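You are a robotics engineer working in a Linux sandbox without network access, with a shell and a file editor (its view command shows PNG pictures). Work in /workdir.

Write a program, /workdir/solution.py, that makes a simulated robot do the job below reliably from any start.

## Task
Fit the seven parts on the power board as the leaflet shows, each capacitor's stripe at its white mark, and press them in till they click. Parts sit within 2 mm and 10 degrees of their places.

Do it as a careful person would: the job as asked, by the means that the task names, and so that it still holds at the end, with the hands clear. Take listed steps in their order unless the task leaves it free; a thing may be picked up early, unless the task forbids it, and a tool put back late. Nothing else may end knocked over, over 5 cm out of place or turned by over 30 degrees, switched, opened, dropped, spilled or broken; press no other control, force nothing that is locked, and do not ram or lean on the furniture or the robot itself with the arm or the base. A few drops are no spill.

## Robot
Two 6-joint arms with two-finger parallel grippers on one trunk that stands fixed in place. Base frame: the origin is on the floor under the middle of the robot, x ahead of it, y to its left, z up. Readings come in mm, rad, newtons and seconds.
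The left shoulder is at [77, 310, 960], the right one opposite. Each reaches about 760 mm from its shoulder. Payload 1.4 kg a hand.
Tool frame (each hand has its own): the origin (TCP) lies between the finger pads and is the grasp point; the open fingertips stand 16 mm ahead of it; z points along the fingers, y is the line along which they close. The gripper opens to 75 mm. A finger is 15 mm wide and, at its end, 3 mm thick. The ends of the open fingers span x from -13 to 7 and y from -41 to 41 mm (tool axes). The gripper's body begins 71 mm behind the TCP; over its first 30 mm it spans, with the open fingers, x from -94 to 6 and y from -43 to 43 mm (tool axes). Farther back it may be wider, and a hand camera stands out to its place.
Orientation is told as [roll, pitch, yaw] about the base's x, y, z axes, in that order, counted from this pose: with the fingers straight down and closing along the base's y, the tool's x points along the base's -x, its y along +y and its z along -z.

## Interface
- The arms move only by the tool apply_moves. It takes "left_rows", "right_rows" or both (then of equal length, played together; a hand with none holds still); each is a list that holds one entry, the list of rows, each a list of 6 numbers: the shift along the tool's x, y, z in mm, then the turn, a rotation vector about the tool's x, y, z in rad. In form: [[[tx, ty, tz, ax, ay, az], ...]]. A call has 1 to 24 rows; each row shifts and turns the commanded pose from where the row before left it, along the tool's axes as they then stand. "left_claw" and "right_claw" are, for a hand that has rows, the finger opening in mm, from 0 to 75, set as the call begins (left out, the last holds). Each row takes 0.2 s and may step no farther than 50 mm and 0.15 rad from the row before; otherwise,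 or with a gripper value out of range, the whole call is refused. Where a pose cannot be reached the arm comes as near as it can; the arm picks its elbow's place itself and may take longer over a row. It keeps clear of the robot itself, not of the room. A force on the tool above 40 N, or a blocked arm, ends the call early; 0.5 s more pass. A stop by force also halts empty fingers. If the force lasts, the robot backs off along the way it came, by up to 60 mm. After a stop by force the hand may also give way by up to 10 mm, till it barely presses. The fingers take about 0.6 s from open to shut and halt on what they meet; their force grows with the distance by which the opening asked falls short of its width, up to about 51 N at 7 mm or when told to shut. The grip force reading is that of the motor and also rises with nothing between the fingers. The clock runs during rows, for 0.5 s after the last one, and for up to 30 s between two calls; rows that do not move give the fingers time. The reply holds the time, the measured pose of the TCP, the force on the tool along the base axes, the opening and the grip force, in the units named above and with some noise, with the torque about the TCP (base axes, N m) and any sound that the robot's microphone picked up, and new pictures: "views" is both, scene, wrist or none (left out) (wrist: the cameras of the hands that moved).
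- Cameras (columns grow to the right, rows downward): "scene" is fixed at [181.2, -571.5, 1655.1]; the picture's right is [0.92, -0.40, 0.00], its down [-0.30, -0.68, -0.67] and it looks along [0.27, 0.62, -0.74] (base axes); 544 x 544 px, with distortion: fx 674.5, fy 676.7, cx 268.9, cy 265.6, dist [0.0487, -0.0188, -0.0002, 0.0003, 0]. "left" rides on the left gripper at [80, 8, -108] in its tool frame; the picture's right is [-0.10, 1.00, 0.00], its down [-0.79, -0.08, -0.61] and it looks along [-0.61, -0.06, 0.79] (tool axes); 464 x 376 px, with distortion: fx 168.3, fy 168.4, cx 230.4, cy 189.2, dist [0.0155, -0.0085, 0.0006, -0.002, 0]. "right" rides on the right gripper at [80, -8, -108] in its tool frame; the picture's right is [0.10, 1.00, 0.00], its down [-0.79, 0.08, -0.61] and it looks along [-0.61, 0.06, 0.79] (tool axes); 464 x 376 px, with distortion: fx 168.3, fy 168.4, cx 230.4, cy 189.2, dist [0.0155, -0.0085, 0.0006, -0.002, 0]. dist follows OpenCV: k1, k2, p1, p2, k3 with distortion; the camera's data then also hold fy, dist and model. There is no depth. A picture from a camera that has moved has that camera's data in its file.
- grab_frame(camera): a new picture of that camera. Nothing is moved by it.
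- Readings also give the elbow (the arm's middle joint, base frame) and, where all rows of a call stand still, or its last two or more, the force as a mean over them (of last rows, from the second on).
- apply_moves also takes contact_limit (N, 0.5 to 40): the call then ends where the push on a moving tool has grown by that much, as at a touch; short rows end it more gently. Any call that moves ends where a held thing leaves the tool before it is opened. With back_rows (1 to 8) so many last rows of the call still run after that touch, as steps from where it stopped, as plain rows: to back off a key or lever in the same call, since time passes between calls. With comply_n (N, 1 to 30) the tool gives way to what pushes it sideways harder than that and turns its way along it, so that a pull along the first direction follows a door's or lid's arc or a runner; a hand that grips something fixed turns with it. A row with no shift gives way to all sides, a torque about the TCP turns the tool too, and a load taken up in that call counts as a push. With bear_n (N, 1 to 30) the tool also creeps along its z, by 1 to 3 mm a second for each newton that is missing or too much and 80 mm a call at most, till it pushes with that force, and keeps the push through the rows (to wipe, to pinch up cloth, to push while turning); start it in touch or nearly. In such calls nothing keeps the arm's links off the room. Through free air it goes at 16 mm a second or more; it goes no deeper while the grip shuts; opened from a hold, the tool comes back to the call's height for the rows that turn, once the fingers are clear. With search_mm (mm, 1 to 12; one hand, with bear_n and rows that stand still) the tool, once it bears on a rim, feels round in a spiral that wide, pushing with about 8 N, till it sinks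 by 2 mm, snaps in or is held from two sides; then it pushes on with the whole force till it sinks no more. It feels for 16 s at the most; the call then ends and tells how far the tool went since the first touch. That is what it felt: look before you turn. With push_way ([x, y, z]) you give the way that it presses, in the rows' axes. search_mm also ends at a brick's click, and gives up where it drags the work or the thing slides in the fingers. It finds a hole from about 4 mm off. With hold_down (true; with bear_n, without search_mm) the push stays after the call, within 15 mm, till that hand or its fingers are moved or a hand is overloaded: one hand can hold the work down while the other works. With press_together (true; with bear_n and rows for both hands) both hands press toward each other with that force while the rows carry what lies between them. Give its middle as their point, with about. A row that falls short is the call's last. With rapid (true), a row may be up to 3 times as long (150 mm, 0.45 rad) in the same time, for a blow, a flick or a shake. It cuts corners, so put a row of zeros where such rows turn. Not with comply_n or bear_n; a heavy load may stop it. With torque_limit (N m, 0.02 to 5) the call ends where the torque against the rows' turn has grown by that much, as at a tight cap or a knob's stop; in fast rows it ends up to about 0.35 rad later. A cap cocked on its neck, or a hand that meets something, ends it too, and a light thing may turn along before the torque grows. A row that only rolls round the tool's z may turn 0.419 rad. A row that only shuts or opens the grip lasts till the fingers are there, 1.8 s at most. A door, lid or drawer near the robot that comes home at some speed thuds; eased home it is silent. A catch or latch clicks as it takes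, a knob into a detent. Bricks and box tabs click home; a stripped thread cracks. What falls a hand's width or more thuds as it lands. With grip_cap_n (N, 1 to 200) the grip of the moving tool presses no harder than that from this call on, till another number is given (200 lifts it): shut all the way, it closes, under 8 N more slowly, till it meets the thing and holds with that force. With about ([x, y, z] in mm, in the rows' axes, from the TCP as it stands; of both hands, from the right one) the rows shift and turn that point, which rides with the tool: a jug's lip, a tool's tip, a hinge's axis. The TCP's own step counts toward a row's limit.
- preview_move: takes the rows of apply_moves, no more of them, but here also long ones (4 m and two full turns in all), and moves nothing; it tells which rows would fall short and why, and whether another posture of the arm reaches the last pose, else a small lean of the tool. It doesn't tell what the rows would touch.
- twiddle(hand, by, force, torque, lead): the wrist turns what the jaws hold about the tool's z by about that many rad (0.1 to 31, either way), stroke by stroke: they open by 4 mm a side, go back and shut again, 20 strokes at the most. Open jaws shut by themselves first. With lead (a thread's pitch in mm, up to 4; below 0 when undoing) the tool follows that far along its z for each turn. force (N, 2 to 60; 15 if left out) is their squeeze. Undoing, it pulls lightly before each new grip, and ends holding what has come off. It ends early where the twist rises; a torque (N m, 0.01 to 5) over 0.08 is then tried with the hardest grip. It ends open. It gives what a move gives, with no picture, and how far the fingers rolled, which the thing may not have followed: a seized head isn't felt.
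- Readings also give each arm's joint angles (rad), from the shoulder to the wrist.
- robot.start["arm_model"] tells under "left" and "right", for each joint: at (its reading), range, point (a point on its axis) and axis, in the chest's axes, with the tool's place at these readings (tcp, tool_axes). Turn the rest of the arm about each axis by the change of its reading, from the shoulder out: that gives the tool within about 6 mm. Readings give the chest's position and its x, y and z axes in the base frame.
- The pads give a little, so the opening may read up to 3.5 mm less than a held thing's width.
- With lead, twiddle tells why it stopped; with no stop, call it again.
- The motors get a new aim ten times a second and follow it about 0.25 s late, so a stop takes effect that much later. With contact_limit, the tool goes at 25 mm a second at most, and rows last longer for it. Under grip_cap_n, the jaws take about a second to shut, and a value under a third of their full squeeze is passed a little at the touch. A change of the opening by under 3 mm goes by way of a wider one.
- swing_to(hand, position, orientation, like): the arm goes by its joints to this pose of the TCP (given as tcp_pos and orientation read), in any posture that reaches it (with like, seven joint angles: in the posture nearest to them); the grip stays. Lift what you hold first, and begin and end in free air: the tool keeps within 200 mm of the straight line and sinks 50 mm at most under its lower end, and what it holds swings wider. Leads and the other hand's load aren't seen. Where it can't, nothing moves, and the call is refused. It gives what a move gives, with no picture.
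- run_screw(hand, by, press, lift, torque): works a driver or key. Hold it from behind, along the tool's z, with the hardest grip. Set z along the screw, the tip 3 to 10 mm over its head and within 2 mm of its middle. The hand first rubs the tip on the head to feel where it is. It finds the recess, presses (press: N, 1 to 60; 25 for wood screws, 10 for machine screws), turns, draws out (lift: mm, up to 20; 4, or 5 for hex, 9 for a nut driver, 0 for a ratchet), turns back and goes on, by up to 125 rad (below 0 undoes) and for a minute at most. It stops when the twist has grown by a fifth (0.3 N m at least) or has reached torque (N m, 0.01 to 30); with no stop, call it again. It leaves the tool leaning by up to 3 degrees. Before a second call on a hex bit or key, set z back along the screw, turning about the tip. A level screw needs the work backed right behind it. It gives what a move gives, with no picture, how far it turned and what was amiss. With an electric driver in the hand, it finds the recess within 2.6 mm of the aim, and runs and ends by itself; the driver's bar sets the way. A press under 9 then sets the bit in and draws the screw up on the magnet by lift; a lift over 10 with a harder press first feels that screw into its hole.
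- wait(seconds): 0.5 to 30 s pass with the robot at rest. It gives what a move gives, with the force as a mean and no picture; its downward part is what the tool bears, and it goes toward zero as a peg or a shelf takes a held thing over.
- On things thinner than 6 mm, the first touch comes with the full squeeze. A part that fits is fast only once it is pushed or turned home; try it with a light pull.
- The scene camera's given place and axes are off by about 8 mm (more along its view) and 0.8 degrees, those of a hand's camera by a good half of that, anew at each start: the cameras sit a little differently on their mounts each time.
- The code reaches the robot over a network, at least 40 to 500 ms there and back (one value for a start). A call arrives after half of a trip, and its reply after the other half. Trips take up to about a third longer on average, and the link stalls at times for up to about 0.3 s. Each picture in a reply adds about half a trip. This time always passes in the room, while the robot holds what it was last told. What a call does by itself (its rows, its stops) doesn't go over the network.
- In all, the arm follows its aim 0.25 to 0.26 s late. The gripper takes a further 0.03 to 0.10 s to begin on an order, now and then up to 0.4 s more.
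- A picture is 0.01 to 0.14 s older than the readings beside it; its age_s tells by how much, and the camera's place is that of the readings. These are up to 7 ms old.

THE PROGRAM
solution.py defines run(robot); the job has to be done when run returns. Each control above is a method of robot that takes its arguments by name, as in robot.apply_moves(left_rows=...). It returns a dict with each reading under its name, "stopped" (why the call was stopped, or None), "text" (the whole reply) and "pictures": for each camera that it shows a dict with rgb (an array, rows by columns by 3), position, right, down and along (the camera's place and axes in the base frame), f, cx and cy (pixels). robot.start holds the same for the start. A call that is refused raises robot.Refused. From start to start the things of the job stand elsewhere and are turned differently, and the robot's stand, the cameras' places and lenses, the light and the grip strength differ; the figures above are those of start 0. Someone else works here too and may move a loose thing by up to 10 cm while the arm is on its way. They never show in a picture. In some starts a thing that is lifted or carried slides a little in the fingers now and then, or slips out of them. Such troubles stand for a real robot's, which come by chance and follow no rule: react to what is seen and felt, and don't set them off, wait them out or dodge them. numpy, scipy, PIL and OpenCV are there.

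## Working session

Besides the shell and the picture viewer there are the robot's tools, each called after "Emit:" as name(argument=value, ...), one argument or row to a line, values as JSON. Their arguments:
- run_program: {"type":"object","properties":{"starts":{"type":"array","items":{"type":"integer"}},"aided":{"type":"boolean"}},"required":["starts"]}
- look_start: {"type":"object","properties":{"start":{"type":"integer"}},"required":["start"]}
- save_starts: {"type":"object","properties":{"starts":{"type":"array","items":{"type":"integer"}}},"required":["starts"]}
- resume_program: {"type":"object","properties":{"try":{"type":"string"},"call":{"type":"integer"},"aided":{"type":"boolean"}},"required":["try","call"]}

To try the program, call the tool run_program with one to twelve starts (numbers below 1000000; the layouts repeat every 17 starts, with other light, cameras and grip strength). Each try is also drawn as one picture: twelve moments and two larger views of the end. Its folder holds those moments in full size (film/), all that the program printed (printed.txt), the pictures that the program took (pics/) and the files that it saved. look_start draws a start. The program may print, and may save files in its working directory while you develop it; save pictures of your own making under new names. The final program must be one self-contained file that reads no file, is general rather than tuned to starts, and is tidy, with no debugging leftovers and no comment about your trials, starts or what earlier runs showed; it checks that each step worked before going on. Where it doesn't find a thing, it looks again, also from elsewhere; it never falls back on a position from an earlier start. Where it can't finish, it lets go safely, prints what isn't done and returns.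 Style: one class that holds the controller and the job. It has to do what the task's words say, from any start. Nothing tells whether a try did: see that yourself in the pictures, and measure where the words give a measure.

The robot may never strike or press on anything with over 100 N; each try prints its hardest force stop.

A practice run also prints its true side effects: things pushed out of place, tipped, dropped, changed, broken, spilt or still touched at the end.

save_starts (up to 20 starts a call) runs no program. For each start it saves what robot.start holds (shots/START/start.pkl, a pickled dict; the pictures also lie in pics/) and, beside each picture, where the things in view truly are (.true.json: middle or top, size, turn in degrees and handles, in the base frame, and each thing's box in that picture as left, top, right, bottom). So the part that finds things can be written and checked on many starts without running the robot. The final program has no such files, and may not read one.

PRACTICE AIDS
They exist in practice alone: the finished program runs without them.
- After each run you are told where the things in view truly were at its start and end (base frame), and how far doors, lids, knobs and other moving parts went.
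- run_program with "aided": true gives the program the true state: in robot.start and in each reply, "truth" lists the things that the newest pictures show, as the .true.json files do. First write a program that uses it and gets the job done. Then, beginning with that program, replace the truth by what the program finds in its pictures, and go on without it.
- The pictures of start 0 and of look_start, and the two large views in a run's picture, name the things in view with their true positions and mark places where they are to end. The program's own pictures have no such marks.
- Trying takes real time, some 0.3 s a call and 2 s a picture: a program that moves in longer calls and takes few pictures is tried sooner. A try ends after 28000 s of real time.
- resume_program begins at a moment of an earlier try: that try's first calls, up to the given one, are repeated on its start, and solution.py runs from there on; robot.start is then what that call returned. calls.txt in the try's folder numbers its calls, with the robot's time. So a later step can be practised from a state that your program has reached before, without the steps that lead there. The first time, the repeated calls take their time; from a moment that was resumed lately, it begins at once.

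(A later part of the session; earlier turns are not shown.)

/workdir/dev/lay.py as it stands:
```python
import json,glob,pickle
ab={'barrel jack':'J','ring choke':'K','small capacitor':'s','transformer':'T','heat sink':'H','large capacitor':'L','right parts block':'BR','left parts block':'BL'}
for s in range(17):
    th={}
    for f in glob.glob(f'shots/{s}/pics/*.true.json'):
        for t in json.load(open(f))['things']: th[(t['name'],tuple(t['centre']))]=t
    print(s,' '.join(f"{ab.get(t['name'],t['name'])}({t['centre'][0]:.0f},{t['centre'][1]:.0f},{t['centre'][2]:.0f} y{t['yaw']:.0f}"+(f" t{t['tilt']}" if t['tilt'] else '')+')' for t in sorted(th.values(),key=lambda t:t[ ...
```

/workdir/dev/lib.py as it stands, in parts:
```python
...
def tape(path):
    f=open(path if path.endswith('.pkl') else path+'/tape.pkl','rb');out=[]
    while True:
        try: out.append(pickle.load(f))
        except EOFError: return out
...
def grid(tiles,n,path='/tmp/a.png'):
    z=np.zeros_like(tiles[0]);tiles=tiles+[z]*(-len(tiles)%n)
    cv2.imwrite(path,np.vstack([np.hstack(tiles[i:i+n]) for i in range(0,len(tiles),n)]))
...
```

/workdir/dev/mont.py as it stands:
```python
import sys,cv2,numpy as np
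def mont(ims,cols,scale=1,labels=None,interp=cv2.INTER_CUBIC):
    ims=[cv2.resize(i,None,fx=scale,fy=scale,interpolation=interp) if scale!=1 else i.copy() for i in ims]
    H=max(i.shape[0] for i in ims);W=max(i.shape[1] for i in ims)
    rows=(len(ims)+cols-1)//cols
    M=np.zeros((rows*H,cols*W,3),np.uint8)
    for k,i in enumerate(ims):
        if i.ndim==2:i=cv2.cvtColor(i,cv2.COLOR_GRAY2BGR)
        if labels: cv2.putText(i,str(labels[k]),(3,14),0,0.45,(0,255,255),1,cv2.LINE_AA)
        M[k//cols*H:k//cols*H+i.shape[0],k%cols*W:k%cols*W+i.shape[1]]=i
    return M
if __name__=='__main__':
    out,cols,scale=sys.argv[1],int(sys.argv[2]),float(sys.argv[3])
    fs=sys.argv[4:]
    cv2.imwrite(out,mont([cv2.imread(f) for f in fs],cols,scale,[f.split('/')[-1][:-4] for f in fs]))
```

```bash
cd /workdir; cat src/75_insert.py src/80_job.py src/30_parts.py src/35_grasp.py; cat dev/dbg.py dev/p9.py dev/build.py
```

```text
    # ------------------------------------------------------------ setting a part into the board

    def parts_mask(self, hand, view):
        """The pixels of a hand's view in which its fingers, its part and the seated parts hide the board."""
        rays, camera, held = view.lens.rays[::2, ::2], self.camera(view), self.held[hand]
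        hidden = self.own_hand(view, rays) < np.inf
        frames = [(part.kind, part.pose) for part in self.parts if part.seated]
        for kind, frame in frames + [(held.part.kind, self.tool(hand) @ held.grip)]:
            hidden |= cast(grown(kind, 2.0), rays, inv(frame) @ camera)[1] >= 0
        return cv2.resize(hidden.astype(np.uint8), view.lens.size, interpolation=cv2.INTER_NEAREST) > 0

    def aim_at(self, hand, seat):
        """Holds the part just over its seat and looks. Gives the seat's pose as this hand's camera has it."""
        self.straight(hand, shift(z=17) @ self.board @ seat @ inv(self.held[hand].grip), views="wrist")
        view = self.look(hand)
        seen = self.sight_board(view, hidden=self.parts_mask(hand, view))
        self.check_grip(hand, view)
        return (self.camera(view) @ inv(view.on_board) if seen else self.board) @ seat

    def feel_in(self, hand, seat, lead):
        """Lowers the pins onto the board, rubs them round in a spiral so that they drop into their holes, and presses.

        lead is what the joints are to be led by; gives a better one."""
        rows, phase = [(0, 0, z, 0, (0, 0, 0)) for z in (12, 10.5, 9, 8, 8, 5.5, 3)], self.chance.uniform(0, 2 * math.pi)
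        for k in range(14):
            x, y, _ = rot_z(phase + k * 60 * DEG)[:, 0] * math.sin((k + 1) * 12 * DEG) ** 0.7
            rows.append((2.5 * x, 2.5 * y, 3, 4 * DEG * math.sin(1.37 * k + 0.7), (0.45 * x, 0.45 * y, -1.5)))
        rows += [(0, 0, 0, 0, (0, 0, -push)) for push in (3.5, 5)]
        play = self.unknowns[hand][12:18]
        aims, commands, side = [self.joints[hand] + play * self.slack[hand]], [], np.zeros(6)
        for x, y, z, yaw, force in rows:
            tool = seat @ pose(rot_z(yaw), (x, y, z)) @ inv(self.held[hand].grip)
            aims.append(self.joints_near(hand, tool) + play * self.slack[hand])
            side = np.clip(side + (aims[-1] - aims[-2]) / 0.001, -1, 1)
            commands.append(self.pushing(hand, aims[-1], seat[:3, 3], seat[:3, :3] @ force) + (DEAD_BAND - play) * side)
        self.drive({hand: [q + lead for q in commands[:5]]}, 0)
        self.log("  above", deg6(twist_of(inv(seat) @ self.tool(hand) @ self.held[hand].grip)), np.rint((aims[5] - self.joints[hand] - play * self.slack[hand]) * 1e3), np.rint(lead * 1e3))  #DBG
        lead = np.clip(lead + 0.7 * (aims[5] - self.joints[hand] - play * self.slack[hand]), -0.015, 0.015)
        self.drive({hand: [q + lead for q in commands[5:]]}, 0)
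        self.log("  pressed", deg6(twist_of(inv(seat) @ self.tool(hand) @ self.held[hand].grip)), self.force(hand), self.heard)  #DBG
        return lead

    def press(self, hand, point, forces):
        """Presses down at a point with these forces in turn, from where the arm stands."""
        q = self.joints[hand]
        self.drive({hand: [self.pushing(hand, q, point, -force * UP) for force in forces]}, 0)

    def clicked(self):
        """Tells whether the last thing heard is a part snapping in."""
        return bool(self.heard) and self.heard[-1] != "pop"

    def insert(self, hand, seat):
        held = self.held[hand]
        part, lead = held.part, np.zeros(6)
        self.travel(hand, self.joints_near(hand, shift(z=HOVER) @ self.board @ seat @ inv(held.grip)))
        self.heard = []
        try:
            for count in range(12):
                if count % 3 == 0:
                    frame = self.aim_at(hand, seat)
                spread = min(0.3 * count, 1.8)
                ray = (self.tool(hand) @ self.eye(hand))[:3, 3] - frame[:3, 3]
                aside = spread * (self.chance.normal() * unit(ray * (1, 1, 0)) + 0.5 * self.chance.normal(size=3) * (1, 1, 0))
                self.log("CYCLE", part.kind.name, count, aside)  #DBG
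                lead = self.feel_in(hand, pose(None, aside) @ frame @ pose(rot_z(spread * 2 * DEG * self.chance.normal())), lead)
                if not self.clicked() and (self.tool(hand) @ held.grip)[2, 3] < frame[2, 3] + 0.3:
                    self.press(hand, frame[:3, 3], (8, 11, 14))
                if self.clicked():
                    self.press(hand, frame[:3, 3], (4, 2.5))
                    if self.clicked():
                        return self.let_go(hand, seat)
            held.doubt, part.ways = 1.0, [Record(turn=turned, cost=0.0) for turned in [np.eye(4)] + part.kind.twins]
            self.shunned[hand].append(self.joints[hand])
            raise Mishap(f"the {part.kind.name} doesn't go into its holes")
        except Mishap:
            self.lift(hand)
            raise

    def let_go(self, hand, seat):
        """Opens the fingers as far as there is room, and leaves the seated part."""
        held, tool = self.held[hand], self.tool(hand)[None]
        part, self.held[hand] = held.part, None
        gaps = {room: self.hand_gaps(hand, shift(z=4) @ tool, round(held.width + room))[0] for room in (RELEASE_ROOM, 12, 18)}
        part.pose, part.seated = self.board @ seat, True
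        self.set_claw(hand, held.width + max(room for room, gap in gaps.items() if gap > min(gaps[RELEASE_ROOM] - 0.5, 4)))
        self.log("released", self.opening(hand), self.heard)  #DBG
        try:
            self.lift(hand)
        finally:
            part.fast = self.clicked()

    def press_home(self, part):
        """Presses on a seated part's top with the shut fingers."""
        top = np.r_[part.kind.tips.mean(0)[:2] * 0.5, part.kind.height]
        pokes = np.array([(tool_pose(top, yaw * DEG, pitch * DEG) @ shift(z=-TIP_Z), 0, 100, top)
                          for yaw in range(0, 360, 20) for pitch in (0, 15, 30)], GRASP)
        costs = {hand: self.grasp_costs(hand, part.pose, pokes, 0, HOVER * UP, part) for hand in SIDE}
        hand = min(SIDE, key=lambda hand: costs[hand].min())
        if costs[hand].min() == np.inf:
            raise Mishap(f"no hand gets at the {part.kind.name}'s top")
        target = part.pose @ pokes["tool"][costs[hand].argmin()]
        self.claw[hand] = 0.0
        self.travel(hand, self.joints_near(hand, shift(z=30) @ target))
        lead = self.approach(hand, shift(z=9) @ target, 16 * UP)
        self.heard = []
        way = self.against_friction(hand, [self.joints_near(hand, shift(z=z) @ target) for z in (6, 3, 0)], lead)
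        self.drive({hand: way + [self.pushing(hand, way[-1], target[:3, 3], -force * UP) for force in (3, 6, 9)]})
        self.lift(hand)
        part.fast = self.clicked()
        if not part.fast:
            self.shunned[hand].append(way[-1])
            raise Mishap(f"the {part.kind.name} doesn't click")

    # ------------------------------------------------------------ the job

    def prepare_job(self):
        self.chance = np.random.default_rng(0)
        self.grasps = {kind.name: grasps_of(kind) for kind in (JACK, CHOKE, SMALL_CAP, TRANSFORMER, HEAT_SINK, LARGE_CAP)}
        self.held = {hand: None for hand in SIDE}
        self.shunned = {hand: [] for hand in SIDE}
        self.parts = [Record(kind=kind, place=place, pose=None, last_seen=None, laid_down=0, seated=False, fast=False)
                      for kind, place in LEAFLET]
        self.white = {hand: np.full(3, 255.0) for hand in SIDE}
        self.fixtures = {}
        self.open_table = np.zeros((len(MAP_Y), len(MAP_X)), bool)
        self.rest_joints = {hand: inverse(hand, tool_pose((270, 300 * side, 960), 0, 15 * DEG)) for hand, side in SIDE.items()}
        self.aloft = np.tile(np.eye(4), (12000, 1, 1))
        self.aloft[:, :3, :3] = Rotation.from_quat(self.chance.normal(size=(12000, 4))).as_matrix()
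        self.aloft[:, :3, 3] = self.chance.uniform((300, -120, 855), (420, 120, 960), (12000, 3))

    def advance(self, part):
        """Takes a part one step on its way into the board."""
        hand = self.holder(part)
        if part.seated:
            self.press_home(part)
        elif hand is None and part.pose is None:
            self.find_again(part)
        elif hand is None:
            self.pick(part)
        elif self.held[hand].doubt:
            self.inspect(hand)
        else:
            plan = self.plan(part, {hand: (grasp_of(part.kind, self.held[hand].grip)[None], np.zeros(1))}, True)
            self.log("PLAN", part.kind.name, hand, plan.cost, "seat" if plan.seat is not None else ("pass", plan.take["width"], plan.take["area"], self.passing_costs(hand, grasp_of(part.kind, self.held[hand].grip), plan.take[None])) if plan.take is not None else "lay", grasp_of(part.kind, self.held[hand].grip)["area"])  #DBG
            if plan.seat is not None:
                self.insert(hand, plan.seat)
            elif plan.take is not None:
                self.hand_over(hand, plan)
            else:
                self.lay_down(hand, self.best_laying(hand))

    def attempt(self, step, *arguments):
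        """Tells whether a step worked, and prints why if it didn't."""
        try:
            step(*arguments)
        except (Mishap, self.robot.Refused) as mishap:
            print(f"Setback: {mishap}.")
            self.log("!!!", mishap)  #DBG
            return False
        return True

    def fit(self, part):
        self.shunned, setbacks = {hand: [] for hand in SIDE}, 0
        self.log("=====", part.kind.name, time.process_time())  #DBG
        for _ in range(40):
            setbacks += not self.attempt(self.advance, part)
            if part.fast or setbacks > SETBACKS:
                break
            if self.reply["clock"] > LIMIT: break  #DBG
        for hand in SIDE:
            if self.held[hand]:
                self.attempt(self.put_away, hand)

    def put_away(self, hand):
        frames, costs = self.laying_options(hand, on_pins=True)
        if costs.min() == np.inf:
            raise Mishap(f"the {hand} hand can't lay its part down")
        self.lay_down(hand, frames[costs.argmin()])

    def run(self):
        if any(self.attempt(self.survey) for _ in range(2)):
            self.attempt(self.find_parts, list(SIDE))
            for part in self.parts:
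                if self.reply["clock"] > LIMIT: break  #DBG
                if not any(self.held.values()):
                    self.fit(part)
            for hand in list(SIDE) * 2:
                self.attempt(self.park, hand)
        undone = [part.kind.name for part in self.parts if not part.fast]
        print("Not fitted: " + ", ".join(undone) + "." if undone else "All seven parts have clicked in.")


def run(robot):
    BoardFitter(robot).run()
# ---------------------------------------------------------------- the parts

# Each material's usual colour, and how much its brightness and its hue vary from face to face.
MATERIALS = dict(black=((0.16, 0.16, 0.18), 0.10, 0.02), blue=((0.16, 0.25, 0.55), 0.12, 0.08),
                 white=((0.75, 0.75, 0.75), 0.18, 0.03), metal=((0.46, 0.46, 0.49), 0.24, 0.06),
                 yellow=((0.68, 0.56, 0.10), 0.16, 0.12), red=((0.6, 0.15, 0.1), 0.12, 0.08),
                 copper=((0.42, 0.22, 0.08), 0.13, 0.07), green=((0.18, 0.36, 0.17), 0.12, 0.07),
                 pink=((0.68, 0.48, 0.55), 0.2, 0.08))
OPPONENT = np.array([[1 / 3, 1 / 3, 1 / 3], [0.5, 0, -0.5], [-0.25, 0.5, -0.25]], np.float32)
PIN_LENGTH = 5.0
FACES, STRIPE = 16, 14


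def slab(material, x, y, z):
    low, high = np.array([x, y, z], float).T
    return Record(material=material, axis=None, middle=(low + high) / 2, half=(high - low) / 2)


def rod(material, axis, middle, radius, length, stripe=0.0):
    half = np.full(3, float(radius))
    half[axis] = length / 2
    return Record(material=material, axis=axis, middle=np.array(middle, float), half=half, stripe=stripe)


def pinch(axis, faces, *patches, force=200):
    """Two faces across an axis, and the ranges along the other two axes where fingers find a hold on them."""
    spots = np.array([spot for patch in patches
                      for spot in itertools.product(*(np.arange(low + 0.5, high) for low, high in patch))])
    return Record(way=np.eye(3)[axis], width=faces[1] - faces[0], force=force,
                  spots=np.insert(spots, axis, np.mean(faces), 1))


def resting_ways(points, middle):
    """The directions in a part that can point up while it lies on a level face."""
    faces = ConvexHull(points - middle).equations
    feet = -faces[:, :3] * faces[:, 3:]
    steady = (feet @ faces[:, :3].T + faces[:, 3]).max(1) < 0.15
    ways = [UP]
    for face in sorted(faces[steady], key=lambda face: -face[3]):
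        if all(angle_between(-face[:3], way) > 25 * DEG for way in ways):
            ways.append(-face[:3])
    return np.array(ways)


def flips(centre, *turns):
    """Turns of a part about a point in it, each given as degrees about its x, y and z."""
    return [pose(None, centre) @ pose(rot_x(x * DEG) @ rot_y(y * DEG) @ rot_z(z * DEG)) @ inv(pose(None, centre))
            for x, y, z in turns]


def make_kind(name, solids, pins, bodies, pinches, twins, half_turn=False):
    """A part in its own frame: the origin is the middle of its seat and the axes are the board's.

    solids are what is seen of it, bodies the simpler shapes that bound it, pinches where it can be gripped,
    twins the turns after which it looks much the same."""
    solids = solids + [rod("metal", 2, (x, y, -2.2), 0.55, 4.4) for x, y in pins]
    tips = np.array([(x, y, -PIN_LENGTH) for x, y in pins])
    points = [tips]
    for body in bodies:
        surface = box_points(body.half, 5.5)
        if body.axis is not None:
            across = [k for k in range(3) if k != body.axis]
            surface[:, across] /= np.maximum(norm(surface[:, across], axis=1) / body.half[across[0]], 1)[:, None]
        points.append(surface + body.middle)
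    points = np.vstack(points)
    low, high = points[len(tips):].min(0), points[len(tips):].max(0)
    middle = (low + high) / 2
    materials = ["white" if face >= STRIPE else solid.material for solid in solids for face in range(FACES)]
    shades = [MATERIALS[material] for material in materials]
    return Record(name=name, solids=solids, tips=tips, bodies=bodies, points=points, half_turn=half_turn,
                  pinches=pinches, twins=twins,
                  middle=middle, half=(high - low) / 2, height=high[2], radius=norm(points - middle, axis=1).max(),
                  round=len(bodies) == 1 and bodies[0].axis is not None, rests=resting_ways(points, middle),
                  materials=np.array([list(MATERIALS).index(material) for material in materials]),
                  colours=np.array([colour for colour, _, _ in shades]) @ OPPONENT.T,
                  spreads=np.array([(light, hue, hue * 0.6) for _, light, hue in shades]))


def capacitor(name, material, radius, height, pitch):
    can = rod(material, 2, (0, 0, height / 2), radius, height, stripe=31.5 * DEG)
    return make_kind(name, [can, rod("metal", 2, (0, 0, height - 0.4), 0.7 * radius, 1.0)],
                     [(0, -pitch / 2), (0, pitch / 2)], [can], [pinch(0, (-radius, radius), ((-2, 2), (0, height)))],
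                     flips(can.middle, (0, 180, 0), *((0, 0, spin) for spin in range(60, 360, 60))))


def barrel_jack():
    body, nose = slab("black", (-11, 7), (-6.4, 6.4), (0, 11)), rod("metal", 0, (9, 0, 5.9), 4.5, 4)
    solids = [body, nose, rod("black", 0, (10.6, 0, 5.9), 2.75, 1.0), slab("metal", (-8.5, -6.2), (-6.6, 6.6), (3.1, 11.2)),
              slab("metal", (-0.5, 3.5), (-1, 1), (10, 11.1))]
    pins = [(-7.4, 0), (2.6, 0), (-2.4, -4.5)]
    return make_kind("barrel jack", solids, pins, [body, nose],
                     [pinch(0, (-11, 11), ((-3, 3), (2, 10))), pinch(1, (-6.5, 6.5), ((-11, 7), (0, 11))),
                      pinch(2, (-PIN_LENGTH, 11), *(((x - 1.5, x + 1.4), (y - 1.5, y + 1.4)) for x, y in pins), force=12)],
                     flips((0, 0, 5.7), (90, 0, 0), (180, 0, 0), (270, 0, 0), (0, 0, 180)))


def ring_choke():
    base = slab("black", (-11, 11), (-7, 7), (0, 3))
    solids = [base]
    for angle in np.arange(14) * 360 / 14:
        wound = abs(math.sin(angle * DEG)) > 0.3
        x, z = 7.1 * math.sin(angle * DEG), 13.6 + 7.1 * math.cos(angle * DEG)
        solids.append(rod("copper" if wound else "green", 1, (x, 0, z), 3.1, 8 if wound else 5.8))
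    return make_kind("ring choke", solids, [(-7.5, 0), (7.5, 0)], [base, rod("copper", 1, (0, 0, 13.6), 10.4, 10)],
                     [pinch(0, (-10.7, 10.7), ((-5, 5), (11.3, 15.3)), ((-7, 7), (0, 3))),
                      pinch(1, (-5, 5), ((-7, 7), (6, 21)))], flips((0, 0, 12), (0, 180, 0)), half_turn=True)


def transformer():
    base, core = slab("black", (-13, 13), (-13, 13), (0, 3.9)), slab("black", (-14.9, 14.9), (-5.9, 5.9), (3.9, 25.1))
    winding = slab("yellow", (-9.6, 9.6), (-11.2, 11.2), (5.5, 21.2))
    solids = [base, core, winding, slab("yellow", (-15.1, 15.1), (-4.3, 4.3), (5.8, 25.3)),
              rod("red", 2, (0, -8.2, 21.3), 2.3, 0.8)]
    return make_kind("transformer", solids, [(-4, 10), (4, 10), (-9, -10), (9, -10)], [base, core, winding],
                     [pinch(0, (-15, 15), ((-6, 6), (4, 25))), pinch(1, (-11.5, 11.5), ((-9, 9), (6, 21)))],
                     flips((0, 0, 12), (0, 0, 180)))


def heat_sink():
    chip = slab("black", (-5.1, 5.1), (-7.3, -2.6), (0, 13.5))
    solids = [slab("metal", (-12, 12), (-2.6, 0.5), (0, 27.3)), chip, slab("metal", (-5.1, 5.1), (-3.6, -2.6), (13.5, 20.4)),
              rod("black", 1, (0, -4.7, 17.1), 2.55, 2)]
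    solids += [slab("metal", (x - 0.7, x + 0.7), (0.5, 7.4), (0, 27.3)) for x in np.linspace(-11.3, 11.3, 6)]
    return make_kind("heat sink", solids, [(-9, -1.2), (9, -1.2), (0, -5.7)],
                     [slab("metal", (-12, 12), (-2.6, 7.4), (0, 27.3)), chip],
                     [pinch(0, (-12, 12), ((-2.7, 7.3), (0, 27))), pinch(1, (-7.5, 7.5), ((-5, 5), (0, 13)))],
                     flips((0, 2.4, 13.5), (180, 0, 0), (0, 180, 0), (0, 0, 180)))


JACK, CHOKE, TRANSFORMER, HEAT_SINK = barrel_jack(), ring_choke(), transformer(), heat_sink()
SMALL_CAP = capacitor("small capacitor", "blue", 6.5, 21.2, 5)
LARGE_CAP = capacitor("large capacitor", "black", 11, 31.5, 10)
# The leaflet's steps: what goes where on the board.
LEAFLET = [(JACK, (52.4, -28)), (CHOKE, (-43, -26)), (SMALL_CAP, (44, 29)), (SMALL_CAP, (44, 2)),
           (TRANSFORMER, (0, 20)), (HEAT_SINK, (3, -26.3)), (LARGE_CAP, (-44, 20))]


def part_distance(kind, points):
    """Distance of points, given in the part's frame, from its body."""
    nearest = np.inf
    for body in kind.bodies:
        local, half = points - body.middle, body.half
        if body.axis is not None:
            across = [k for k in range(3) if k != body.axis]
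            local = np.stack([norm(local[..., across], axis=-1), local[..., body.axis]], -1)
            half = half[[across[0], body.axis]]
        nearest = np.minimum(nearest, box_distance(local, half))
    return nearest


def grown(kind, margin):
    """A part's bodies with a margin all round."""
    return [Record(axis=body.axis, middle=body.middle, half=body.half + margin, stripe=0) for body in kind.bodies]


def fixture(frame, half):
    return Record(pose=frame, back=inv(frame), half=np.array(half, float))


# ---------------------------------------------------------------- grasps

GRASP = np.dtype([("tool", float, (4, 4)), ("width", float), ("area", float), ("centre", float, 3)])
APPROACH_ROOM, RELEASE_ROOM = 14.0, 8.0
BODY_MARGIN, HANDS_MARGIN = 7.0, 18.0
STAND_OFF, HOVER = 34.0, 45.0
PASSING, LAYING_DOWN, PAIRS = 1.5, 11.5, 24000
SETBACKS = 8
SIDES = np.array([unit(way) for way in itertools.product((-2, -1, 0, 1, 2), repeat=3) if 2 in np.abs(way)])


def grasps_of(kind):
    """The ways to grip a part: the tool's pose in its frame, the opening, the area held and that area's centre."""
    found = []
    for hold, side, angle in itertools.product(kind.pinches, (1, -1), range(0, 360, 15)):
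        across, along = side * hold.way, turn(hold.way * angle * DEG) @ np.roll(hold.way, 1)
        axes, middle = np.c_[np.cross(across, along), across, along], hold.spots.mean(0)
        spots, points = (hold.spots - middle) @ axes, (kind.points - middle) @ axes
        wider = points[abs(points[:, 1]) > hold.width / 2 + 0.7]
        x, z = (grid.reshape(-1, 1) for grid in np.meshgrid(np.arange(-15.5, 18, 1.5), np.arange(-27, 0.1, 1.5)))
        held = pad_share(spots[:, 0] - x, spots[:, 2] - z)
        free = (off_pad(wider[:, 0] - x, wider[:, 2] - z) > 1.5).all(1)
        for k in np.flatnonzero(free & (held.sum(1) > max(14, kind.radius - 2))):
            found.append((pose(axes, middle + axes @ (x[k, 0], 0, z[k, 0])), hold.width, held[k].sum(),
                          held[k] @ hold.spots / held[k].sum()))
    return np.array(found, GRASP)


def spun(grasps, angles):
    """The grasps, turned about the part's own axis by each of the angles."""
    result = np.tile(grasps, (len(angles), 1))
    for row, angle in zip(result, angles):
        row["tool"], row["centre"] = pose(rot_z(angle)) @ row["tool"], row["centre"] @ rot_z(angle).T
    return result.ravel()


def pinch_of(kind, grip):
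    return max(kind.pinches, key=lambda hold: abs(hold.way @ grip[1, :3]))


def grasp_of(kind, grip):
    """The grasp that a part's pose in the hand amounts to."""
    hold = pinch_of(kind, grip)
    x, _, z = carry(grip, hold.spots).T
    held = pad_share(x, z) + 1e-6
    return np.array((inv(grip), hold.width, held.sum(), held @ hold.spots / held.sum()), GRASP)


def centred(kind, grip):
    """A part's pose in the hand, once the fingers have brought it to their middle and squared it up."""
    way, centre = pinch_of(kind, grip).way, grasp_of(kind, grip)["centre"]
    if kind.round:
        way, centre = grip[1, :3] * (1, 1, 0), centre * UP
    way, centre = grip[:3, :3] @ way, carry(grip, centre)
    return pose(turn_between(way, (0, np.sign(way[1]), 0)), centre * (1, 0, 1)) @ pose(None, -centre) @ grip


def followed(kind, tool, old, new):
    """A tool's pose, moved along with a part from old to new; a round part's spin doesn't count."""
    if kind.round:
        new = pose(turn_between(old[:3, 2], new[:3, 2]) @ old[:3, :3], new[:3, 3])
    return new @ inv(old) @ tool


def passing_costs(hand, give, takes, eye):
    """Rates the other hand's grasps on a part that hand holds by the grasp give; inf where the hands would meet.

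    eye is the place of the other hand's camera on its tool: it should see the part, and not against the hand."""
    costs, width = np.full(len(takes), np.inf), round(float(give["width"]))
    for opening in np.unique(takes["width"]):
        some, opening = np.flatnonzero(takes["width"] == opening), round(opening)
        across = inv(give["tool"]) @ takes["tool"][some]
        giving, taking = (hand, width, RELEASE_ROOM / 2), (OTHER[hand], opening, APPROACH_ROOM / 2 - 2)
        tips = finger_points(*taking[1:]).reshape(4, 4, -1, 3)[::3, ::2, -5:].reshape(-1, 3)
        clear = finger_distance(carry(across, tips), *giving[1:]).min(1) > 2
        some, across, gaps = some[clear], across[clear], []
        for frames, one, two in ((across, taking, giving), (inv(across), giving, taking)):
            fingers, body = carry(frames, finger_points(*one[1:])), carry(frames, body_points(*one[:2]))
            gaps += [finger_distance(fingers, *two[1:]),
                     body_distance(np.hstack([fingers[:, ::5], body]), *two[:2]) - HANDS_MARGIN]
        gaps = np.hstack(gaps).min(1)
        centre = carry(inv(give["tool"]), takes["centre"][some])
        ray = centre - carry(across, eye[None])[:, 0]
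        sight = centre[:, None] + ray[:, None] * np.r_[-0.7:-0.05:0.05, 0.15:1:0.1][:, None]
        blocked = np.clip(1 - hand_distance(sight, hand, width) / 8, 0, 1)
        costs[some] = (np.where(gaps > 2, 9 / np.maximum(gaps, 1), np.inf)
                       + 2 * blocked[:, :13].max(1) + 0.7 * blocked[:, 13:].max(1))
    return costs



import os, pickle, time, threading, sys, json
np.set_printoptions(precision=2, suppress=True, linewidth=220)
def watchdog(seconds):
    t=threading.Timer(seconds,lambda: os._exit(3)); t.daemon=True; t.start()
def _log(self,*a):
    if not hasattr(self,'_out'): self._out=open('out.txt','w')
    print('%.0f'%self.reply['clock'],*[('%.2f'%x if isinstance(x,(float,np.floating)) else x) for x in a],file=self._out,flush=True)
BoardFitter.log=_log
def deg6(t): return np.asarray(t)*[1,1,1,1/DEG,1/DEG,1/DEG]
def _keep(self,what,*a):
    import copy
    def slim(x):
        if isinstance(x,list): return [slim(y) for y in x]
        if isinstance(x,Record) and hasattr(x,'lens'): x=copy.copy(x);x.lens=None
        return x
    with open('keep.pkl','ab') as o: pickle.dump((what,self.reply['clock'],dict(self.unknowns),self.board,*map(slim,a)),o)
BoardFitter.keep=_keep
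def extra(f): return [l for l in f.reply['text'].split('\n') if not l.startswith(('left_','right_','chest','clock','right joints','left joints'))] or ''
ALWAYS=True;LIMIT=900
def _versus(self,kind,frame):
    """where the truth is against this pose: shift of the centre, yaw and tilt"""
    r=vars(self.robot).get('robot') if isinstance(self.robot,(Record,)) or type(self.robot).__name__=='Tape' else None; exact=r.exact if type(r).__name__=='Fake' else None
    if exact:
        return min((deg6(apart(kind,frame,p@pose(rot_z(s)))) for k,p in exact() if k is kind for s in (0,math.pi)[:1+kind.half_turn]),key=lambda d:norm(d[:3])+norm(d[3:])/20)
    T=[t for t in self.reply.get('truth') or [] if t['name']==kind.name]
    c=carry(frame,(0,0,(kind.height-5)/2))
    if not T: return ''
    t=min(T,key=lambda t:norm(c-t['centre']))
    return 'vs %s yaw %.0f/%.0f tilt %.0f/%.0f'%(np.round(c-t['centre'],1),np.degrees(np.arctan2(frame[1,0],frame[0,0])),t['yaw'],np.degrees(np.arccos(np.clip(frame[2,2],-1,1))),t['tilt'])
BoardFitter.versus=_versus

def run(robot):
    watchdog(4200)
    f=BoardFitter(Tape(robot))
    try: f.run()
    except Exception:
        import traceback; f.log(traceback.format_exc()); print(traceback.format_exc()[-400:])
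    import resource; f.log('END',time.process_time(),f.robot.n,resource.getrusage(0).ru_maxrss//1024,'MB')
"""build.py dev <script>  |  build.py final"""
import sys,glob,re
src=''.join(open(f).read() for f in sorted(glob.glob('/workdir/src/*.py')))
if sys.argv[1]=='final':
    src=''.join(l for l in src.splitlines(True) if '#DBG' not in l)
else:
    src+=open('/workdir/dev/dbg.py').read()+open('/workdir/dev/rec.py').read()+open(sys.argv[2]).read()
compile(src,'solution.py','exec'); open('/workdir/solution.py','w').write(src); print(len(src.splitlines()),'lines')
```

```bash
cd /workdir; cat src/45_map.py; cat dev/lib.py; cat dev/rec.py; python3 dev/lay.py | head -60; ls runs | tail -15; ls shots | head -30
```

```text
# ---------------------------------------------------------------- maps of the table

HOLDER, BLOCKS, UNSEEN = ("holder", "tabs"), ("left block", "right block"), "unseen parts"
BACKDROPS = HOLDER + ("leaflet",)
MAP_STEP = 2.0
MAP_X, MAP_Y = np.arange(170, 860, MAP_STEP), np.arange(-520, 520, MAP_STEP)


def ramp(values, low, high):
    return np.clip((values - low) / (high - low), 0, 1)


def white_of(rgb, usual):
    """The pixel values that white would have, judged by the pink of the blocks; usual if they aren't in view."""
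    small = cv2.resize(rgb, None, fx=0.5, fy=0.5, interpolation=cv2.INTER_AREA)
    r, g, b = np.log(small + 4.0).transpose(2, 0, 1)
    pink = ((r + b) / 2 - g > 0.12) & (abs(r - b - 0.15) < 0.5) & (g > 4.1)
    pixels = small[cv2.erode(pink.astype(np.uint8), np.ones((3, 3))) > 0].astype(float)
    if len(pixels) < 40:
        return usual
    return np.median(pixels[pixels[:, 1] >= np.median(pixels[:, 1])], 0) / MATERIALS["pink"][0]


def hues(rgb):
    """Brightness, green over red and blue over green of each pixel of a balanced picture."""
    r, g, b = np.log(np.maximum(rgb, 0) + 0.02).transpose(2, 0, 1)
    return rgb.mean(2), g - r, b - g


def teal_share(rgb):
    light, green, blue = hues(rgb)
    return (ramp(green, 0.1, 0.2) * ramp(blue, -0.2, -0.1) * ramp(blue - 0.15 * green, 0.34, 0.24)
            * ramp(light, 0.05, 0.1))


def pink_share(rgb):
    light, green, blue = hues(rgb)
    return ramp(green, -0.12, -0.2) * ramp(blue, -0.08, 0.0) * ramp(blue, 0.45, 0.35) * ramp(light, 0.12, 0.2)


def bare_share(rgb, at_block_side):
    """Tells bare table and blocks from parts, which mirror them in duller and darker colours."""
    light, green, blue = hues(rgb)
    table = ramp(green - np.interp(light, (0.2, 0.42), (0.48, 0.07)), -0.06, 0.06) * ramp(abs(blue - 0.14), 0.14, 0.08)
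    top = ramp(abs(green + 0.34), 0.1, 0.06) * ramp(abs(blue - 0.13), 0.09, 0.06) * ramp(light, 0.2, 0.27)
    side = ramp(green, -0.09, -0.15) * ramp(abs(blue - 0.16), 0.13, 0.09) * ramp(light, 0.07, 0.11)
    return np.maximum(table, np.where(at_block_side, side, top))


def board_share(rgb):
    _, green, blue = hues(rgb)
    return ramp(green, 0.05, 0.15) * ramp(blue, -0.1, -0.2)


def paper_share(rgb):
    light, green, blue = hues(rgb)
    return ramp(light, 0.36, 0.48) * ramp(abs(green), 0.2, 0.12) * ramp(abs(blue), 0.25, 0.15)


def mean_seen(maps):
    return (np.nansum(maps, 0) / np.maximum(np.isfinite(maps).sum(0), 1)).astype(np.float32)


def best_box(evidence, length, width, yaws, rims=(10, 10, 10)):
    """The rectangle of a map that holds the most evidence against that on its rims (front, back, ends).

    Gives its contrast and its pose, whose y runs along its length."""
    def mean_over(image, along, across, offset=0.0):
        size = round(along / MAP_STEP / 2) * 2 + 1, round(across / MAP_STEP / 2) * 2 + 1
        total = cv2.boxFilter(image, -1, size[::-1], normalize=False, borderType=cv2.BORDER_CONSTANT)
        return np.roll(total, -round(offset / MAP_STEP), 1), size[0] * size[1]

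    front, back, ends = rims
    middle, best = np.array([len(MAP_X) - 1, len(MAP_Y) - 1]) / 2, (-1.0, None)
    for yaw in yaws:
        spin = rot_z(yaw)[:2, :2]
        warp = np.c_[spin, middle - spin @ (middle + (100, 0))]
        turned = cv2.warpAffine(evidence, warp, (len(MAP_X) + 200, len(MAP_Y)), flags=cv2.INTER_LINEAR | cv2.WARP_INVERSE_MAP)
        inner, cells = mean_over(turned, length, width)
        outer, more = mean_over(turned, length + 2 * ends, width + front + back, (back - front) / 2)
        score = inner / cells - (outer - inner) / (more - cells)
        row, column = np.unravel_index(score.argmax(), score.shape)
        if score.max() > best[0]:
            x, y = warp @ (column, row, 1) * MAP_STEP + (MAP_X[0], MAP_Y[0])
            best = (score.max(), pose(rot_z(yaw), (x, y, TABLE_Z)))
    return best


def map_points(height=TABLE_Z):
    x, y = np.meshgrid(MAP_X, MAP_Y)
    return np.dstack([x, y, np.full(x.shape, height)])


import sys,glob,os
sys.path.insert(0,'/workdir/dev')
_src=''.join(open(f).read() for f in sorted(glob.glob('/workdir/src/*.py')))+open('/workdir/dev/dbg.py').read()
open('/tmp/lib_src.py','w').write(_src)
exec(compile(_src,'/tmp/lib_src.py','exec'))
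from mont import mont
def offline(start,quiet=True):
    f=BoardFitter(Record(start=start))
    f.log=(lambda *a:None) if quiet else print
    return f
def tape(path):
    f=open(path if path.endswith('.pkl') else path+'/tape.pkl','rb');out=[]
    while True:
        try: out.append(pickle.load(f))
        except EOFError: return out
def show(kind,frame,shot,size=200,both=True):
    r=compare(kind,frame,shot,slopes=False);back=inv(OPPONENT).T
    to=lambda a:(255*np.clip(a@back,0,1)[...,::-1]**.8).astype(np.uint8)
    d,u=getattr(r,'drawn',(shot.image,shot.usable));d=to(d);d[~u]=d[~u]//2+np.uint8([0,0,90])
    a=cv2.resize(to(shot.image),(size,size),interpolation=cv2.INTER_CUBIC)
    g=((np.arange(size)+.5)/size*len(shot.rays)-.5-shot.half)/shot.f
    dep,lab=cast(kind.solids,np.dstack(np.meshgrid(g,g)).astype(np.float32),inv(frame)@shot.camera)
    l=np.where(lab<0,-1,lab//FACES*4+np.where(lab%FACES>=14,3,np.minimum(lab%FACES,2)))
    for i,s in enumerate(kind.solids):
        if s.axis is not None: l[l==i*4+2]=i*4+1
    e=(l!=np.roll(l,1,0))|(l!=np.roll(l,1,1));e[::2,::2]=e[1::2,1::2]=False;b=a.copy();b[e]=(0,255,0)
    return [b,cv2.resize(d,(size,size),interpolation=cv2.INTER_CUBIC)] if both else [b]
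KIND={k.name:k for k,_ in LEAFLET}
def as_truth(fit):
    """centre, tilt of a fit in the truth's terms"""
    k=fit.kind;c=carry(fit.pose,(0,0,(k.height-5)/2));return c,np.degrees(np.arccos(np.clip(fit.pose[2,2],-1,1)))
class Replay:
    """plays a tape back to the program, whatever it asks"""
    class Refused(Exception): pass
    def __init__(s,path): s.T=tape(path);s.start=s.T[0][4];s.n=0
    def __getattr__(s,name):
        def call(**k):
            s.n+=1;assert s.T[s.n][1]==name,(s.n,name,s.T[s.n][1]);return s.T[s.n][4]
        return call
RUNS={0:'010_start102',1:'010_start103',2:'011_start121',3:'010_start105',4:'010_start106',5:'010_start107',6:'010_start108',7:'010_start109',8:'010_start110',9:'011_start128',10:'010_start112',11:'010_start113',12:'011_start114',13:'011_start115',14:'011_start116',15:'011_start117',16:'011_start118'}
def rows_of(f,h,k,start):
    F=[start]
    for w in k.get(h+'_rows',[[]])[0]: F.append(F[-1]@twist(np.array(w)))
    return F
def dataset(run):
    """fitter with the run's final calibration, and all its views (with tag, n, truth)"""
    run='/workdir/runs/'+RUNS.get(run,run);T=tape(run);f=offline(T[0][4]);V=[];f.T=T;f.paths={}
    for n,name,k,tag,r in T:
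        if n:
            F={h:rows_of(f,h,k,f.command[h]) for h in SIDE if h+'_rows' in k};f.paths[n]=F
            f.absorb(r,() if r.get('stopped') else {h:[q for q in (inverse(h,x) for x in F[h][1:]) if q is not None] for h in F})
            for h in F: f.command[h]=f.stopped_at(h,F[h]) if r.get('stopped') else F[h][-1]
        for h,p in r.get('pictures',{}).items():
            if h in SIDE: v=f.view(h,p);v.tag=tag;v.n=n;v.truth=r.get('truth');V.append(v)
    c=pickle.load(open(run+'/cal.pkl','rb'));f.unknowns,f.board=c[:2]
    if len(c)>2: f.sightings,f.truth=c[2:4]
    return f,V
def overlay(v,cam,polys,scale=2,col=(0,0,255)):
    im=cv2.resize(v.rgb[...,::-1],None,fx=scale,fy=scale,interpolation=cv2.INTER_CUBIC)
    for P in polys:
        P=np.array(P,float);pts=np.vstack([np.linspace(a,b,40) for a,b in zip(P,np.roll(P,-1,0))])
        for x,y in project(v.lens,cam,pts):
            if x>-900: cv2.circle(im,(int((x+.5)*scale),int((y+.5)*scale)),1,col,-1)
    return im
def ds(L):
    start,V,u,b,s,truth,tr=pickle.load(open(f'/tmp/ds{L}.pkl','rb'));f=offline(start);f.unknowns,f.board,f.sightings,f.truth,f.tr=u,b,s,truth,tr
    for v in V:
        v.lens=f.lens[v.hand];v.white=f.white[v.hand]=white_of(v.rgb,f.white[v.hand])
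    return f,V
def keeps(d):
    f=open(d+'/keep.pkl','rb');out=[]
    while True:
        try: out.append(pickle.load(f))
        except EOFError: return out
def restore(d):
    f=offline(pickle.load(open(d+'/tape.pkl','rb'))[4]);return f
def kshots(f,k):
    """shots of a kept moment: what, clock, unknowns, board, hand, views, before, after, kind"""
    what,clock,f.unknowns,f.board,hand,views,before,after,name=k[:9];kind=KIND[name]
    for v in views: v.lens=f.lens[v.hand]
    if what=='confirm':
        f.mark_holder();return kind,[f.table_shot(v,carry(before,kind.middle),kind.radius+9,.65) for v in views]
    f.held[hand]=Record(part=Record(kind=kind),grip=before);S=[f.hand_shot(hand,v) for v in views];f.held[hand]=None
    return kind,S
def ktiles(f,k,size=170,full=False):
    kind,S=kshots(f,k);out=[]
    for s in S:
        fr=k[7]
        if s.slip>1 and k[0]=='inspect':
            r=refine(kind,fr,[s],lambda F:(apart(kind,F,fr),trusting(*[.02]*3,*[.001]*3)),(1,.5,0));fr=pose(None,r.slips[0])@fr
        t=show(kind,fr,s,size);raw=cv2.resize((255*np.clip(s.rgb,0,1)[...,::-1]**.7).astype(np.uint8),(size,size),interpolation=cv2.INTER_CUBIC)
        cv2.putText(t[0],'%s %d'%(k[0][:4],k[1]),(2,12),0,.45,(0,255,255));out+=[raw,t[0]]+([cv2.resize(s.view.rgb[...,::-1],(size,size))] if full else [])
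    return out
def grid(tiles,n,path='/tmp/a.png'):
    z=np.zeros_like(tiles[0]);tiles=tiles+[z]*(-len(tiles)%n)
    cv2.imwrite(path,np.vstack([np.hstack(tiles[i:i+n]) for i in range(0,len(tiles),n)]))
def state_at(d,clock=None,n=None):
    """fitter (current code) at a moment of a run, with the calibration redone from the tape"""
    T=tape(d);f=offline(T[0][4]);f.T=T;f.V=[];f.paths={}
    for i,name,k,tag,r in T:
        if (n is not None and i>n) or (clock is not None and r.get('clock',0)>clock): break
        if i and 'text' in r and 'left_tcp_pos' in r:
            F={h:rows_of(f,h,k,f.command[h]) for h in SIDE if h+'_rows' in k};f.paths[i]=F
            for h in F: f.claw[h]=k[h+'_claw']
            f.absorb(r,() if r.get('stopped') else {h:[q for q in (inverse(h,x) for x in F[h][1:]) if q is not None] for h in F})
            for h in F: f.command[h]=f.stopped_at(h,F[h]) if r.get('stopped') else F[h][-1]
            if name=='swing_to': f.command[k['hand']]=f.read_pose(k['hand'])
        for h,p in r.get('pictures',{}).items():
            if h in SIDE: v=f.view(h,p);v.n=i;v.clock=r.get('clock');v.truth=r.get('truth');f.V.append(v)
    return f
def recal(f,upto=22):
    """redo the calibration from the first views"""
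    V=f.V[2:upto];f.board=None
    for v in V[:2]:
        if not f.sightings:
            green=mean_seen(f.table_maps([v],board_share,[BOARD_Z])[0])*(MAP_X<660)*(abs(MAP_Y)<260)[:,None]
            s=best_box(green.astype(np.float32),130,85,[0.0])[1][:3,3];f.board=pose(rot_z(-90*DEG),(s[0],s[1],BOARD_Z))
        f.sight_board(v,30 if not f.sightings else 60)
    for i,v in enumerate(V[2:]):
        if v.clock<f.tcal: f.sight_board(v,30 if sum(s.hand==v.hand for s in f.sightings)<4 else 15)
    f.mark_holder()
def run15(s):
    p=f'/tmp/r15_{s}.pkl';d=f'/workdir/runs/015_start{s}';f=state_at(d)
    L=[l.split() for l in open(d+'/out.txt') if 'leaflet' in l];f.tcal=float(L[-1][0])+1
    if os.path.exists(p): f.unknowns,f.board,f.sightings=pickle.load(open(p,'rb'));f.mark_holder()
    else: recal(f,30);pickle.dump((f.unknowns,f.board,f.sightings),open(p,'wb'))
    f.find_leaflet([v for v in f.V if v.clock is not None and v.clock<f.tcal]);return f

import ctypes; _trim=ctypes.CDLL('libc.so.6').malloc_trim
class Tape:
    """records every call and reply"""
    def __init__(s,robot):
        s.robot=robot; s.Refused=robot.Refused; s.f=open('tape.pkl','wb'); s.n=0; s.tag=''; s.start=robot.start; s.put('start',{},robot.start)
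    def put(s,name,k,r):
        pickle.dump((s.n,name,k,s.tag,r),s.f); s.f.flush(); s.n+=1
    def __getattr__(s,name):
        def call(**k):
            _trim(0); r=getattr(s.robot,name)(**k); s.put(name,k,r); return r
        return call
0 J(505,-135,779 y-86) H(528,220,768 y-111 t108) L(452,-138,790 y-176) BL(446,256,768 y-70) BR(432,-140,768 y-86) K(361,237,782 y45 t95) s(361,-101,773 y-94 t180) s(402,-142,785 y4) T(446,256,786 y-70)
1 J(504,-186,779 y-68) H(517,168,788 y-78) L(454,-205,790 y-158) BL(459,156,768 y-78) BR(436,-213,768 y-68) K(425,163,782 y-66 t95) s(366,-240,785 y-68) s(391,-148,767 y-1 t90) T(459,156,786 y-78)
2 J(510,-281,767 y-157 t90) H(633,166,783 y-173 t90) L(445,-239,790 y-162) BL(554,210,768 y-110) BR(426,-245,768 y-72) K(523,292,766 y35 t95) s(355,-268,785 y-72) s(398,-254,785 y18) T(554,210,786 y-110)
3 J(548,-123,779 y-70) H(436,271,788 y-79) L(498,-141,790 y-160) BL(377,259,768 y-79) BR(479,-148,768 y-70) K(289,302,766 y76 t95) s(409,-174,785 y-70) s(451,-158,785 y20) T(377,259,786 y-79)
4 J(606,-194,784 y-172) H(389,191,788 y-115) L(560,-201,790 y-162) BL(335,216,768 y-115) BR(541,-208,768 y-72) K(280,240,782 y-24 t95) s(470,-231,785 y-72) s(513,-217,785 y18) T(335,216,786 y-115)
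5 J(475,-124,783 y107 t35) H(310,208,768 y85 t108) L(423,-136,790 y-177) BL(448,240,768 y-69) BR(404,-137,768 y-87) K(517,281,782 y-50 t95) s(332,-116,783 y80 t90) s(368,-147,783 y39 t90) T(448,240,786 y-69)
6 J(525,-209,779 y-95) H(563,241,768 y-13 t108) L(494,-151,778 y-91 t180) BL(440,290,768 y-107) BR(452,-202,768 y-95) K(387,306,786 y-107) s(320,-187,766 y-81 t90) s(422,-199,785 y-5) T(440,290,786 y-107)
7 J(467,-93,768 y10 t180) H(373,231,788 y-100) L(440,-138,790 y-170) BL(314,241,768 y-100) BR(420,-142,768 y-80) K(264,241,782 y153 t95) s(346,-154,785 y-80) s(391,-159,782 y-125 t90) T(314,241,786 y-100)
8 J(465,-184,779 y-67) H(501,143,783 y-117 t90) L(416,-204,790 y-157) BL(441,153,768 y-90) BR(398,-211,768 y-67) K(386,153,786 y-90) s(341,-245,782 y113 t90) s(370,-223,785 y23) T(441,153,786 y-90)
9 J(496,-263,783 y-138 t90) H(569,230,788 y-75) L(446,-219,790 y154) BL(511,214,768 y-75) BR(428,-210,768 y-116) K(458,200,786 y-75) s(360,-177,785 y-116) s(401,-197,785 y-26) T(511,214,786 y-75)
10 J(451,-185,779 y-65) H(421,254,783 y-177 t90) L(454,-258,771 y97 t90) BL(394,241,768 y-60) BR(385,-216,768 y-65) K(347,213,786 y-60) s(317,-248,785 y-65) s(358,-229,785 y25) T(394,240,786 y-61)
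11 J(642,-187,783 y24 t90) H(480,289,788 y-63) L(590,-179,790 y176) BL(427,262,768 y-63) K(354,227,782 y-171 t95) s(496,-172,785 y-94) s(541,-175,785 y-4) T(427,262,786 y-63)
12 J(424,-266,779 y-62) H(387,94,783 y75 t90) L(370,-294,787 y-45 t90) BL(322,92,768 y-82) BR(359,-300,768 y-62) K(270,83,782 y-11 t95) s(278,-334,782 y-9 t90) s(317,-314,783 y-73 t90) T(322,92,786 y-82)
13 J(651,-208,779 y-118) H(501,376,769 y-113 t90) L(570,-215,779 y68 t122) BL(397,293,768 y-75) K(344,281,782 y24 t95) s(520,-138,785 y-118) s(560,-160,785 y-28) T(397,293,786 y-75)
14 J(605,-231,779 y-110) H(368,157,768 y76 t108) L(557,-224,787 y-1 t90) BL(324,237,768 y-106) BR(536,-207,768 y-110) K(248,264,782 y-1 t95) s(454,-161,782 y-48 t90) s(541,-152,766 y-60 t90) T(324,237,786 y-106)
15 J(614,-239,768 y-159 t180) H(486,361,783 y9 t90) L(548,-209,790 y-159) BL(421,291,768 y-58) K(375,261,786 y-58) s(460,-243,785 y-69) s(523,-225,782 y-154 t90) T(421,291,786 y-58)
16 J(494,-244,779 y-76) H(621,211,788 y-84) L(443,-256,790 y-166) BL(562,205,768 y-84) BR(423,-261,768 y-76) K(507,200,786 y-84) s(351,-279,785 y-76) s(394,-268,785 y14) T(562,205,786 y-84)
014_start1710
014_start1711
014_start1715
015_start1717
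015_start1718
015_start1720
015_start1722
015_start1723
015_start1725
015_start1726
015_start1727
015_start1728
015_start1729
015_start1732
015_start1733
0
1
10
11
12
13
14
15
16
2
3
4
5
6
7
8
9
```

View /workdir/start0/pics/000_scene.png

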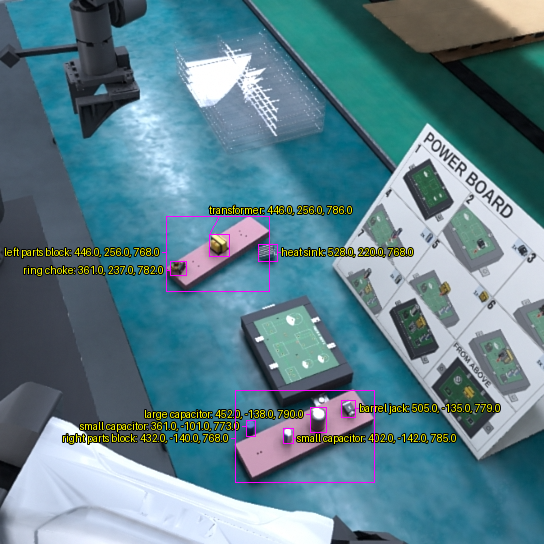

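```bash
cd /workdir; grep -h "!! drive" runs/015_*/out.txt | cut -c1-330 | head -30; cat > /tmp/t.py <<'E'
exec(open('/workdir/dev/lib.py').read())
tiles=[]
for s in (1720,1723,1727,1718,1717,1729):
    T=tape(f'/workdir/runs/015_start{s}')
    p=T[0][4]['pictures']
    tiles.append(cv2.resize(p['right']['rgb'][...,::-1],(464,376)))
grid(tiles,3)
E
OMP_NUM_THREADS=1 timeout 200 python3 /tmp/t.py
```

```text
326 !! drive ['stops so far: 1, the hardest at 40 N', 'stopped in row 11 (right hand): the force on the tool passed its limit at 40 N (the readings are from after the stop); the commanded pose is now the measured one']
293 !! drive ['stops so far: 1, the hardest at 46 N', 'stopped in row 4 (right hand): the force on the tool passed its limit at 46 N (the readings are from after the stop); the commanded pose is now the measured one']
340 !! drive ['right hand out of reach, approached as far as the arm can: row 2 (row 2: joint 6 at its end (1 is at the shoulder); short by 21.0 mm and 0.0 rad)', 'stops so far: 1, the hardest at 46 N']
437 !! drive ['stops so far: 2, the hardest at 46 N', 'stopped in row 3 (right hand): the force on the tool passed its limit at 40 N (the readings are from after the stop); the commanded pose is now the measured one']
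510 !! drive ['stops so far: 3, the hardest at 46 N', 'stopped in row 20 (right hand): the force on the tool passed its limit at 40 N (the readings are from after the stop); the commanded pose is now the measured one']
555 !! drive ['right hand out of reach, approached as far as the arm can: row 2 (row 2: joint 6 at its end (1 is at the shoulder); short by 10.0 mm and 0.017 rad)', 'stops so far: 3, the hardest at 46 N']
662 !! drive ['stops so far: 4, the hardest at 46 N', 'stopped in row 4 (right hand): the force on the tool passed its limit at 40 N (the readings are from after the stop); the commanded pose is now the measured one']
745 !! drive ["right hand out of reach, approached as far as the arm can: row 3 (row 3: the arm can't take that pose from this posture; short by 22.0 mm and 0.052 rad)", 'stops so far: 4, the hardest at 46 N']
960 !! drive ['stops so far: 5, the hardest at 46 N', 'stopped in row 5 (right hand): the force on the tool passed its limit at 40 N (the readings are from after the stop); the commanded pose is now the measured one']
290 !! drive ['stops so far: 1, the hardest at 40 N', 'stopped in row 8 (right hand): the force on the tool passed its limit at 40 N (the readings are from after the stop); the commanded pose is now the measured one']
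368 !! drive ['right hand out of reach, approached as far as the arm can: row 10 (row 10: joint 4 at its end (1 is at the shoulder); short by 10.0 mm and 0.105 rad)', 'stops so far: 1, the hardest at 40 N']
472 !! drive ['stops so far: 2, the hardest at 40 N', 'stopped in row 8 (right hand): the force on the tool passed its limit at 40 N (the readings are from after the stop); the commanded pose is now the measured one']
672 !! drive ['stops so far: 3, the hardest at 40 N', 'stopped in row 22 (right hand): the force on the tool passed its limit at 40 N (the readings are from after the stop); the commanded pose is now the measured one']
820 !! drive ['left hand out of reach, approached as far as the arm can: row 8 (row 8: joint 4 at its end (1 is at the shoulder); short by 4.0 mm and 0.052 rad)', 'stops so far: 3, the hardest at 40 N']
558 !! drive ['stops so far: 1, the hardest at 40 N', 'stopped in row 20 (right hand): the force on the tool passed its limit at 40 N (the readings are from after the stop); the commanded pose is now the measured one']
681 !! drive ['stops so far: 2, the hardest at 40 N', 'stopped in row 24 (right hand): the force on the tool passed its limit at 40 N (the readings are from after the stop); the commanded pose is now the measured one']
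801 !! drive ['stops so far: 3, the hardest at 40 N', 'stopped in row 5 (right hand): the force on the tool passed its limit at 40 N (the readings are from after the stop); the commanded pose is now the measured one']
664 !! drive ['stops so far: 1, the hardest at 40 N', 'stopped in row 20 (right hand): the force on the tool passed its limit at 40 N (the readings are from after the stop); the commanded pose is now the measured one']
724 !! drive ['stops so far: 2, the hardest at 40 N', 'stopped in row 22 (right hand): the force on the tool passed its limit at 40 N (the readings are from after the stop); the commanded pose is now the measured one']
790 !! drive ['stops so far: 3, the hardest at 54 N', 'stopped in row 4 (right hand): the force on the tool passed its limit at 54 N (the readings are from after the stop); the commanded pose is now the measured one']
938 !! drive ['stops so far: 4, the hardest at 54 N', 'stopped in row 14 (right hand): the force on the tool passed its limit at 54 N (the readings are from after the stop); the commanded pose is now the measured one']
293 !! drive ['stops so far: 1, the hardest at 40 N', 'stopped in row 6 (right hand): the force on the tool passed its limit at 40 N (the readings are from after the stop); the commanded pose is now the measured one']
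581 !! drive ['stops so far: 2, the hardest at 40 N', 'stopped in row 17 (right hand): the force on the tool passed its limit at 40 N (the readings are from after the stop); the commanded pose is now the measured one']
34 !! drive ['left hand out of reach, approached as far as the arm can: row 22 (row 22: the arm would meet the other arm; short by 9.0 mm and 0.017 rad)']
53 !! drive ['left hand out of reach, approached as far as the arm can: row 23 (row 23: the arm would meet the other arm; short by 6.0 mm and 0.087 rad)']
```

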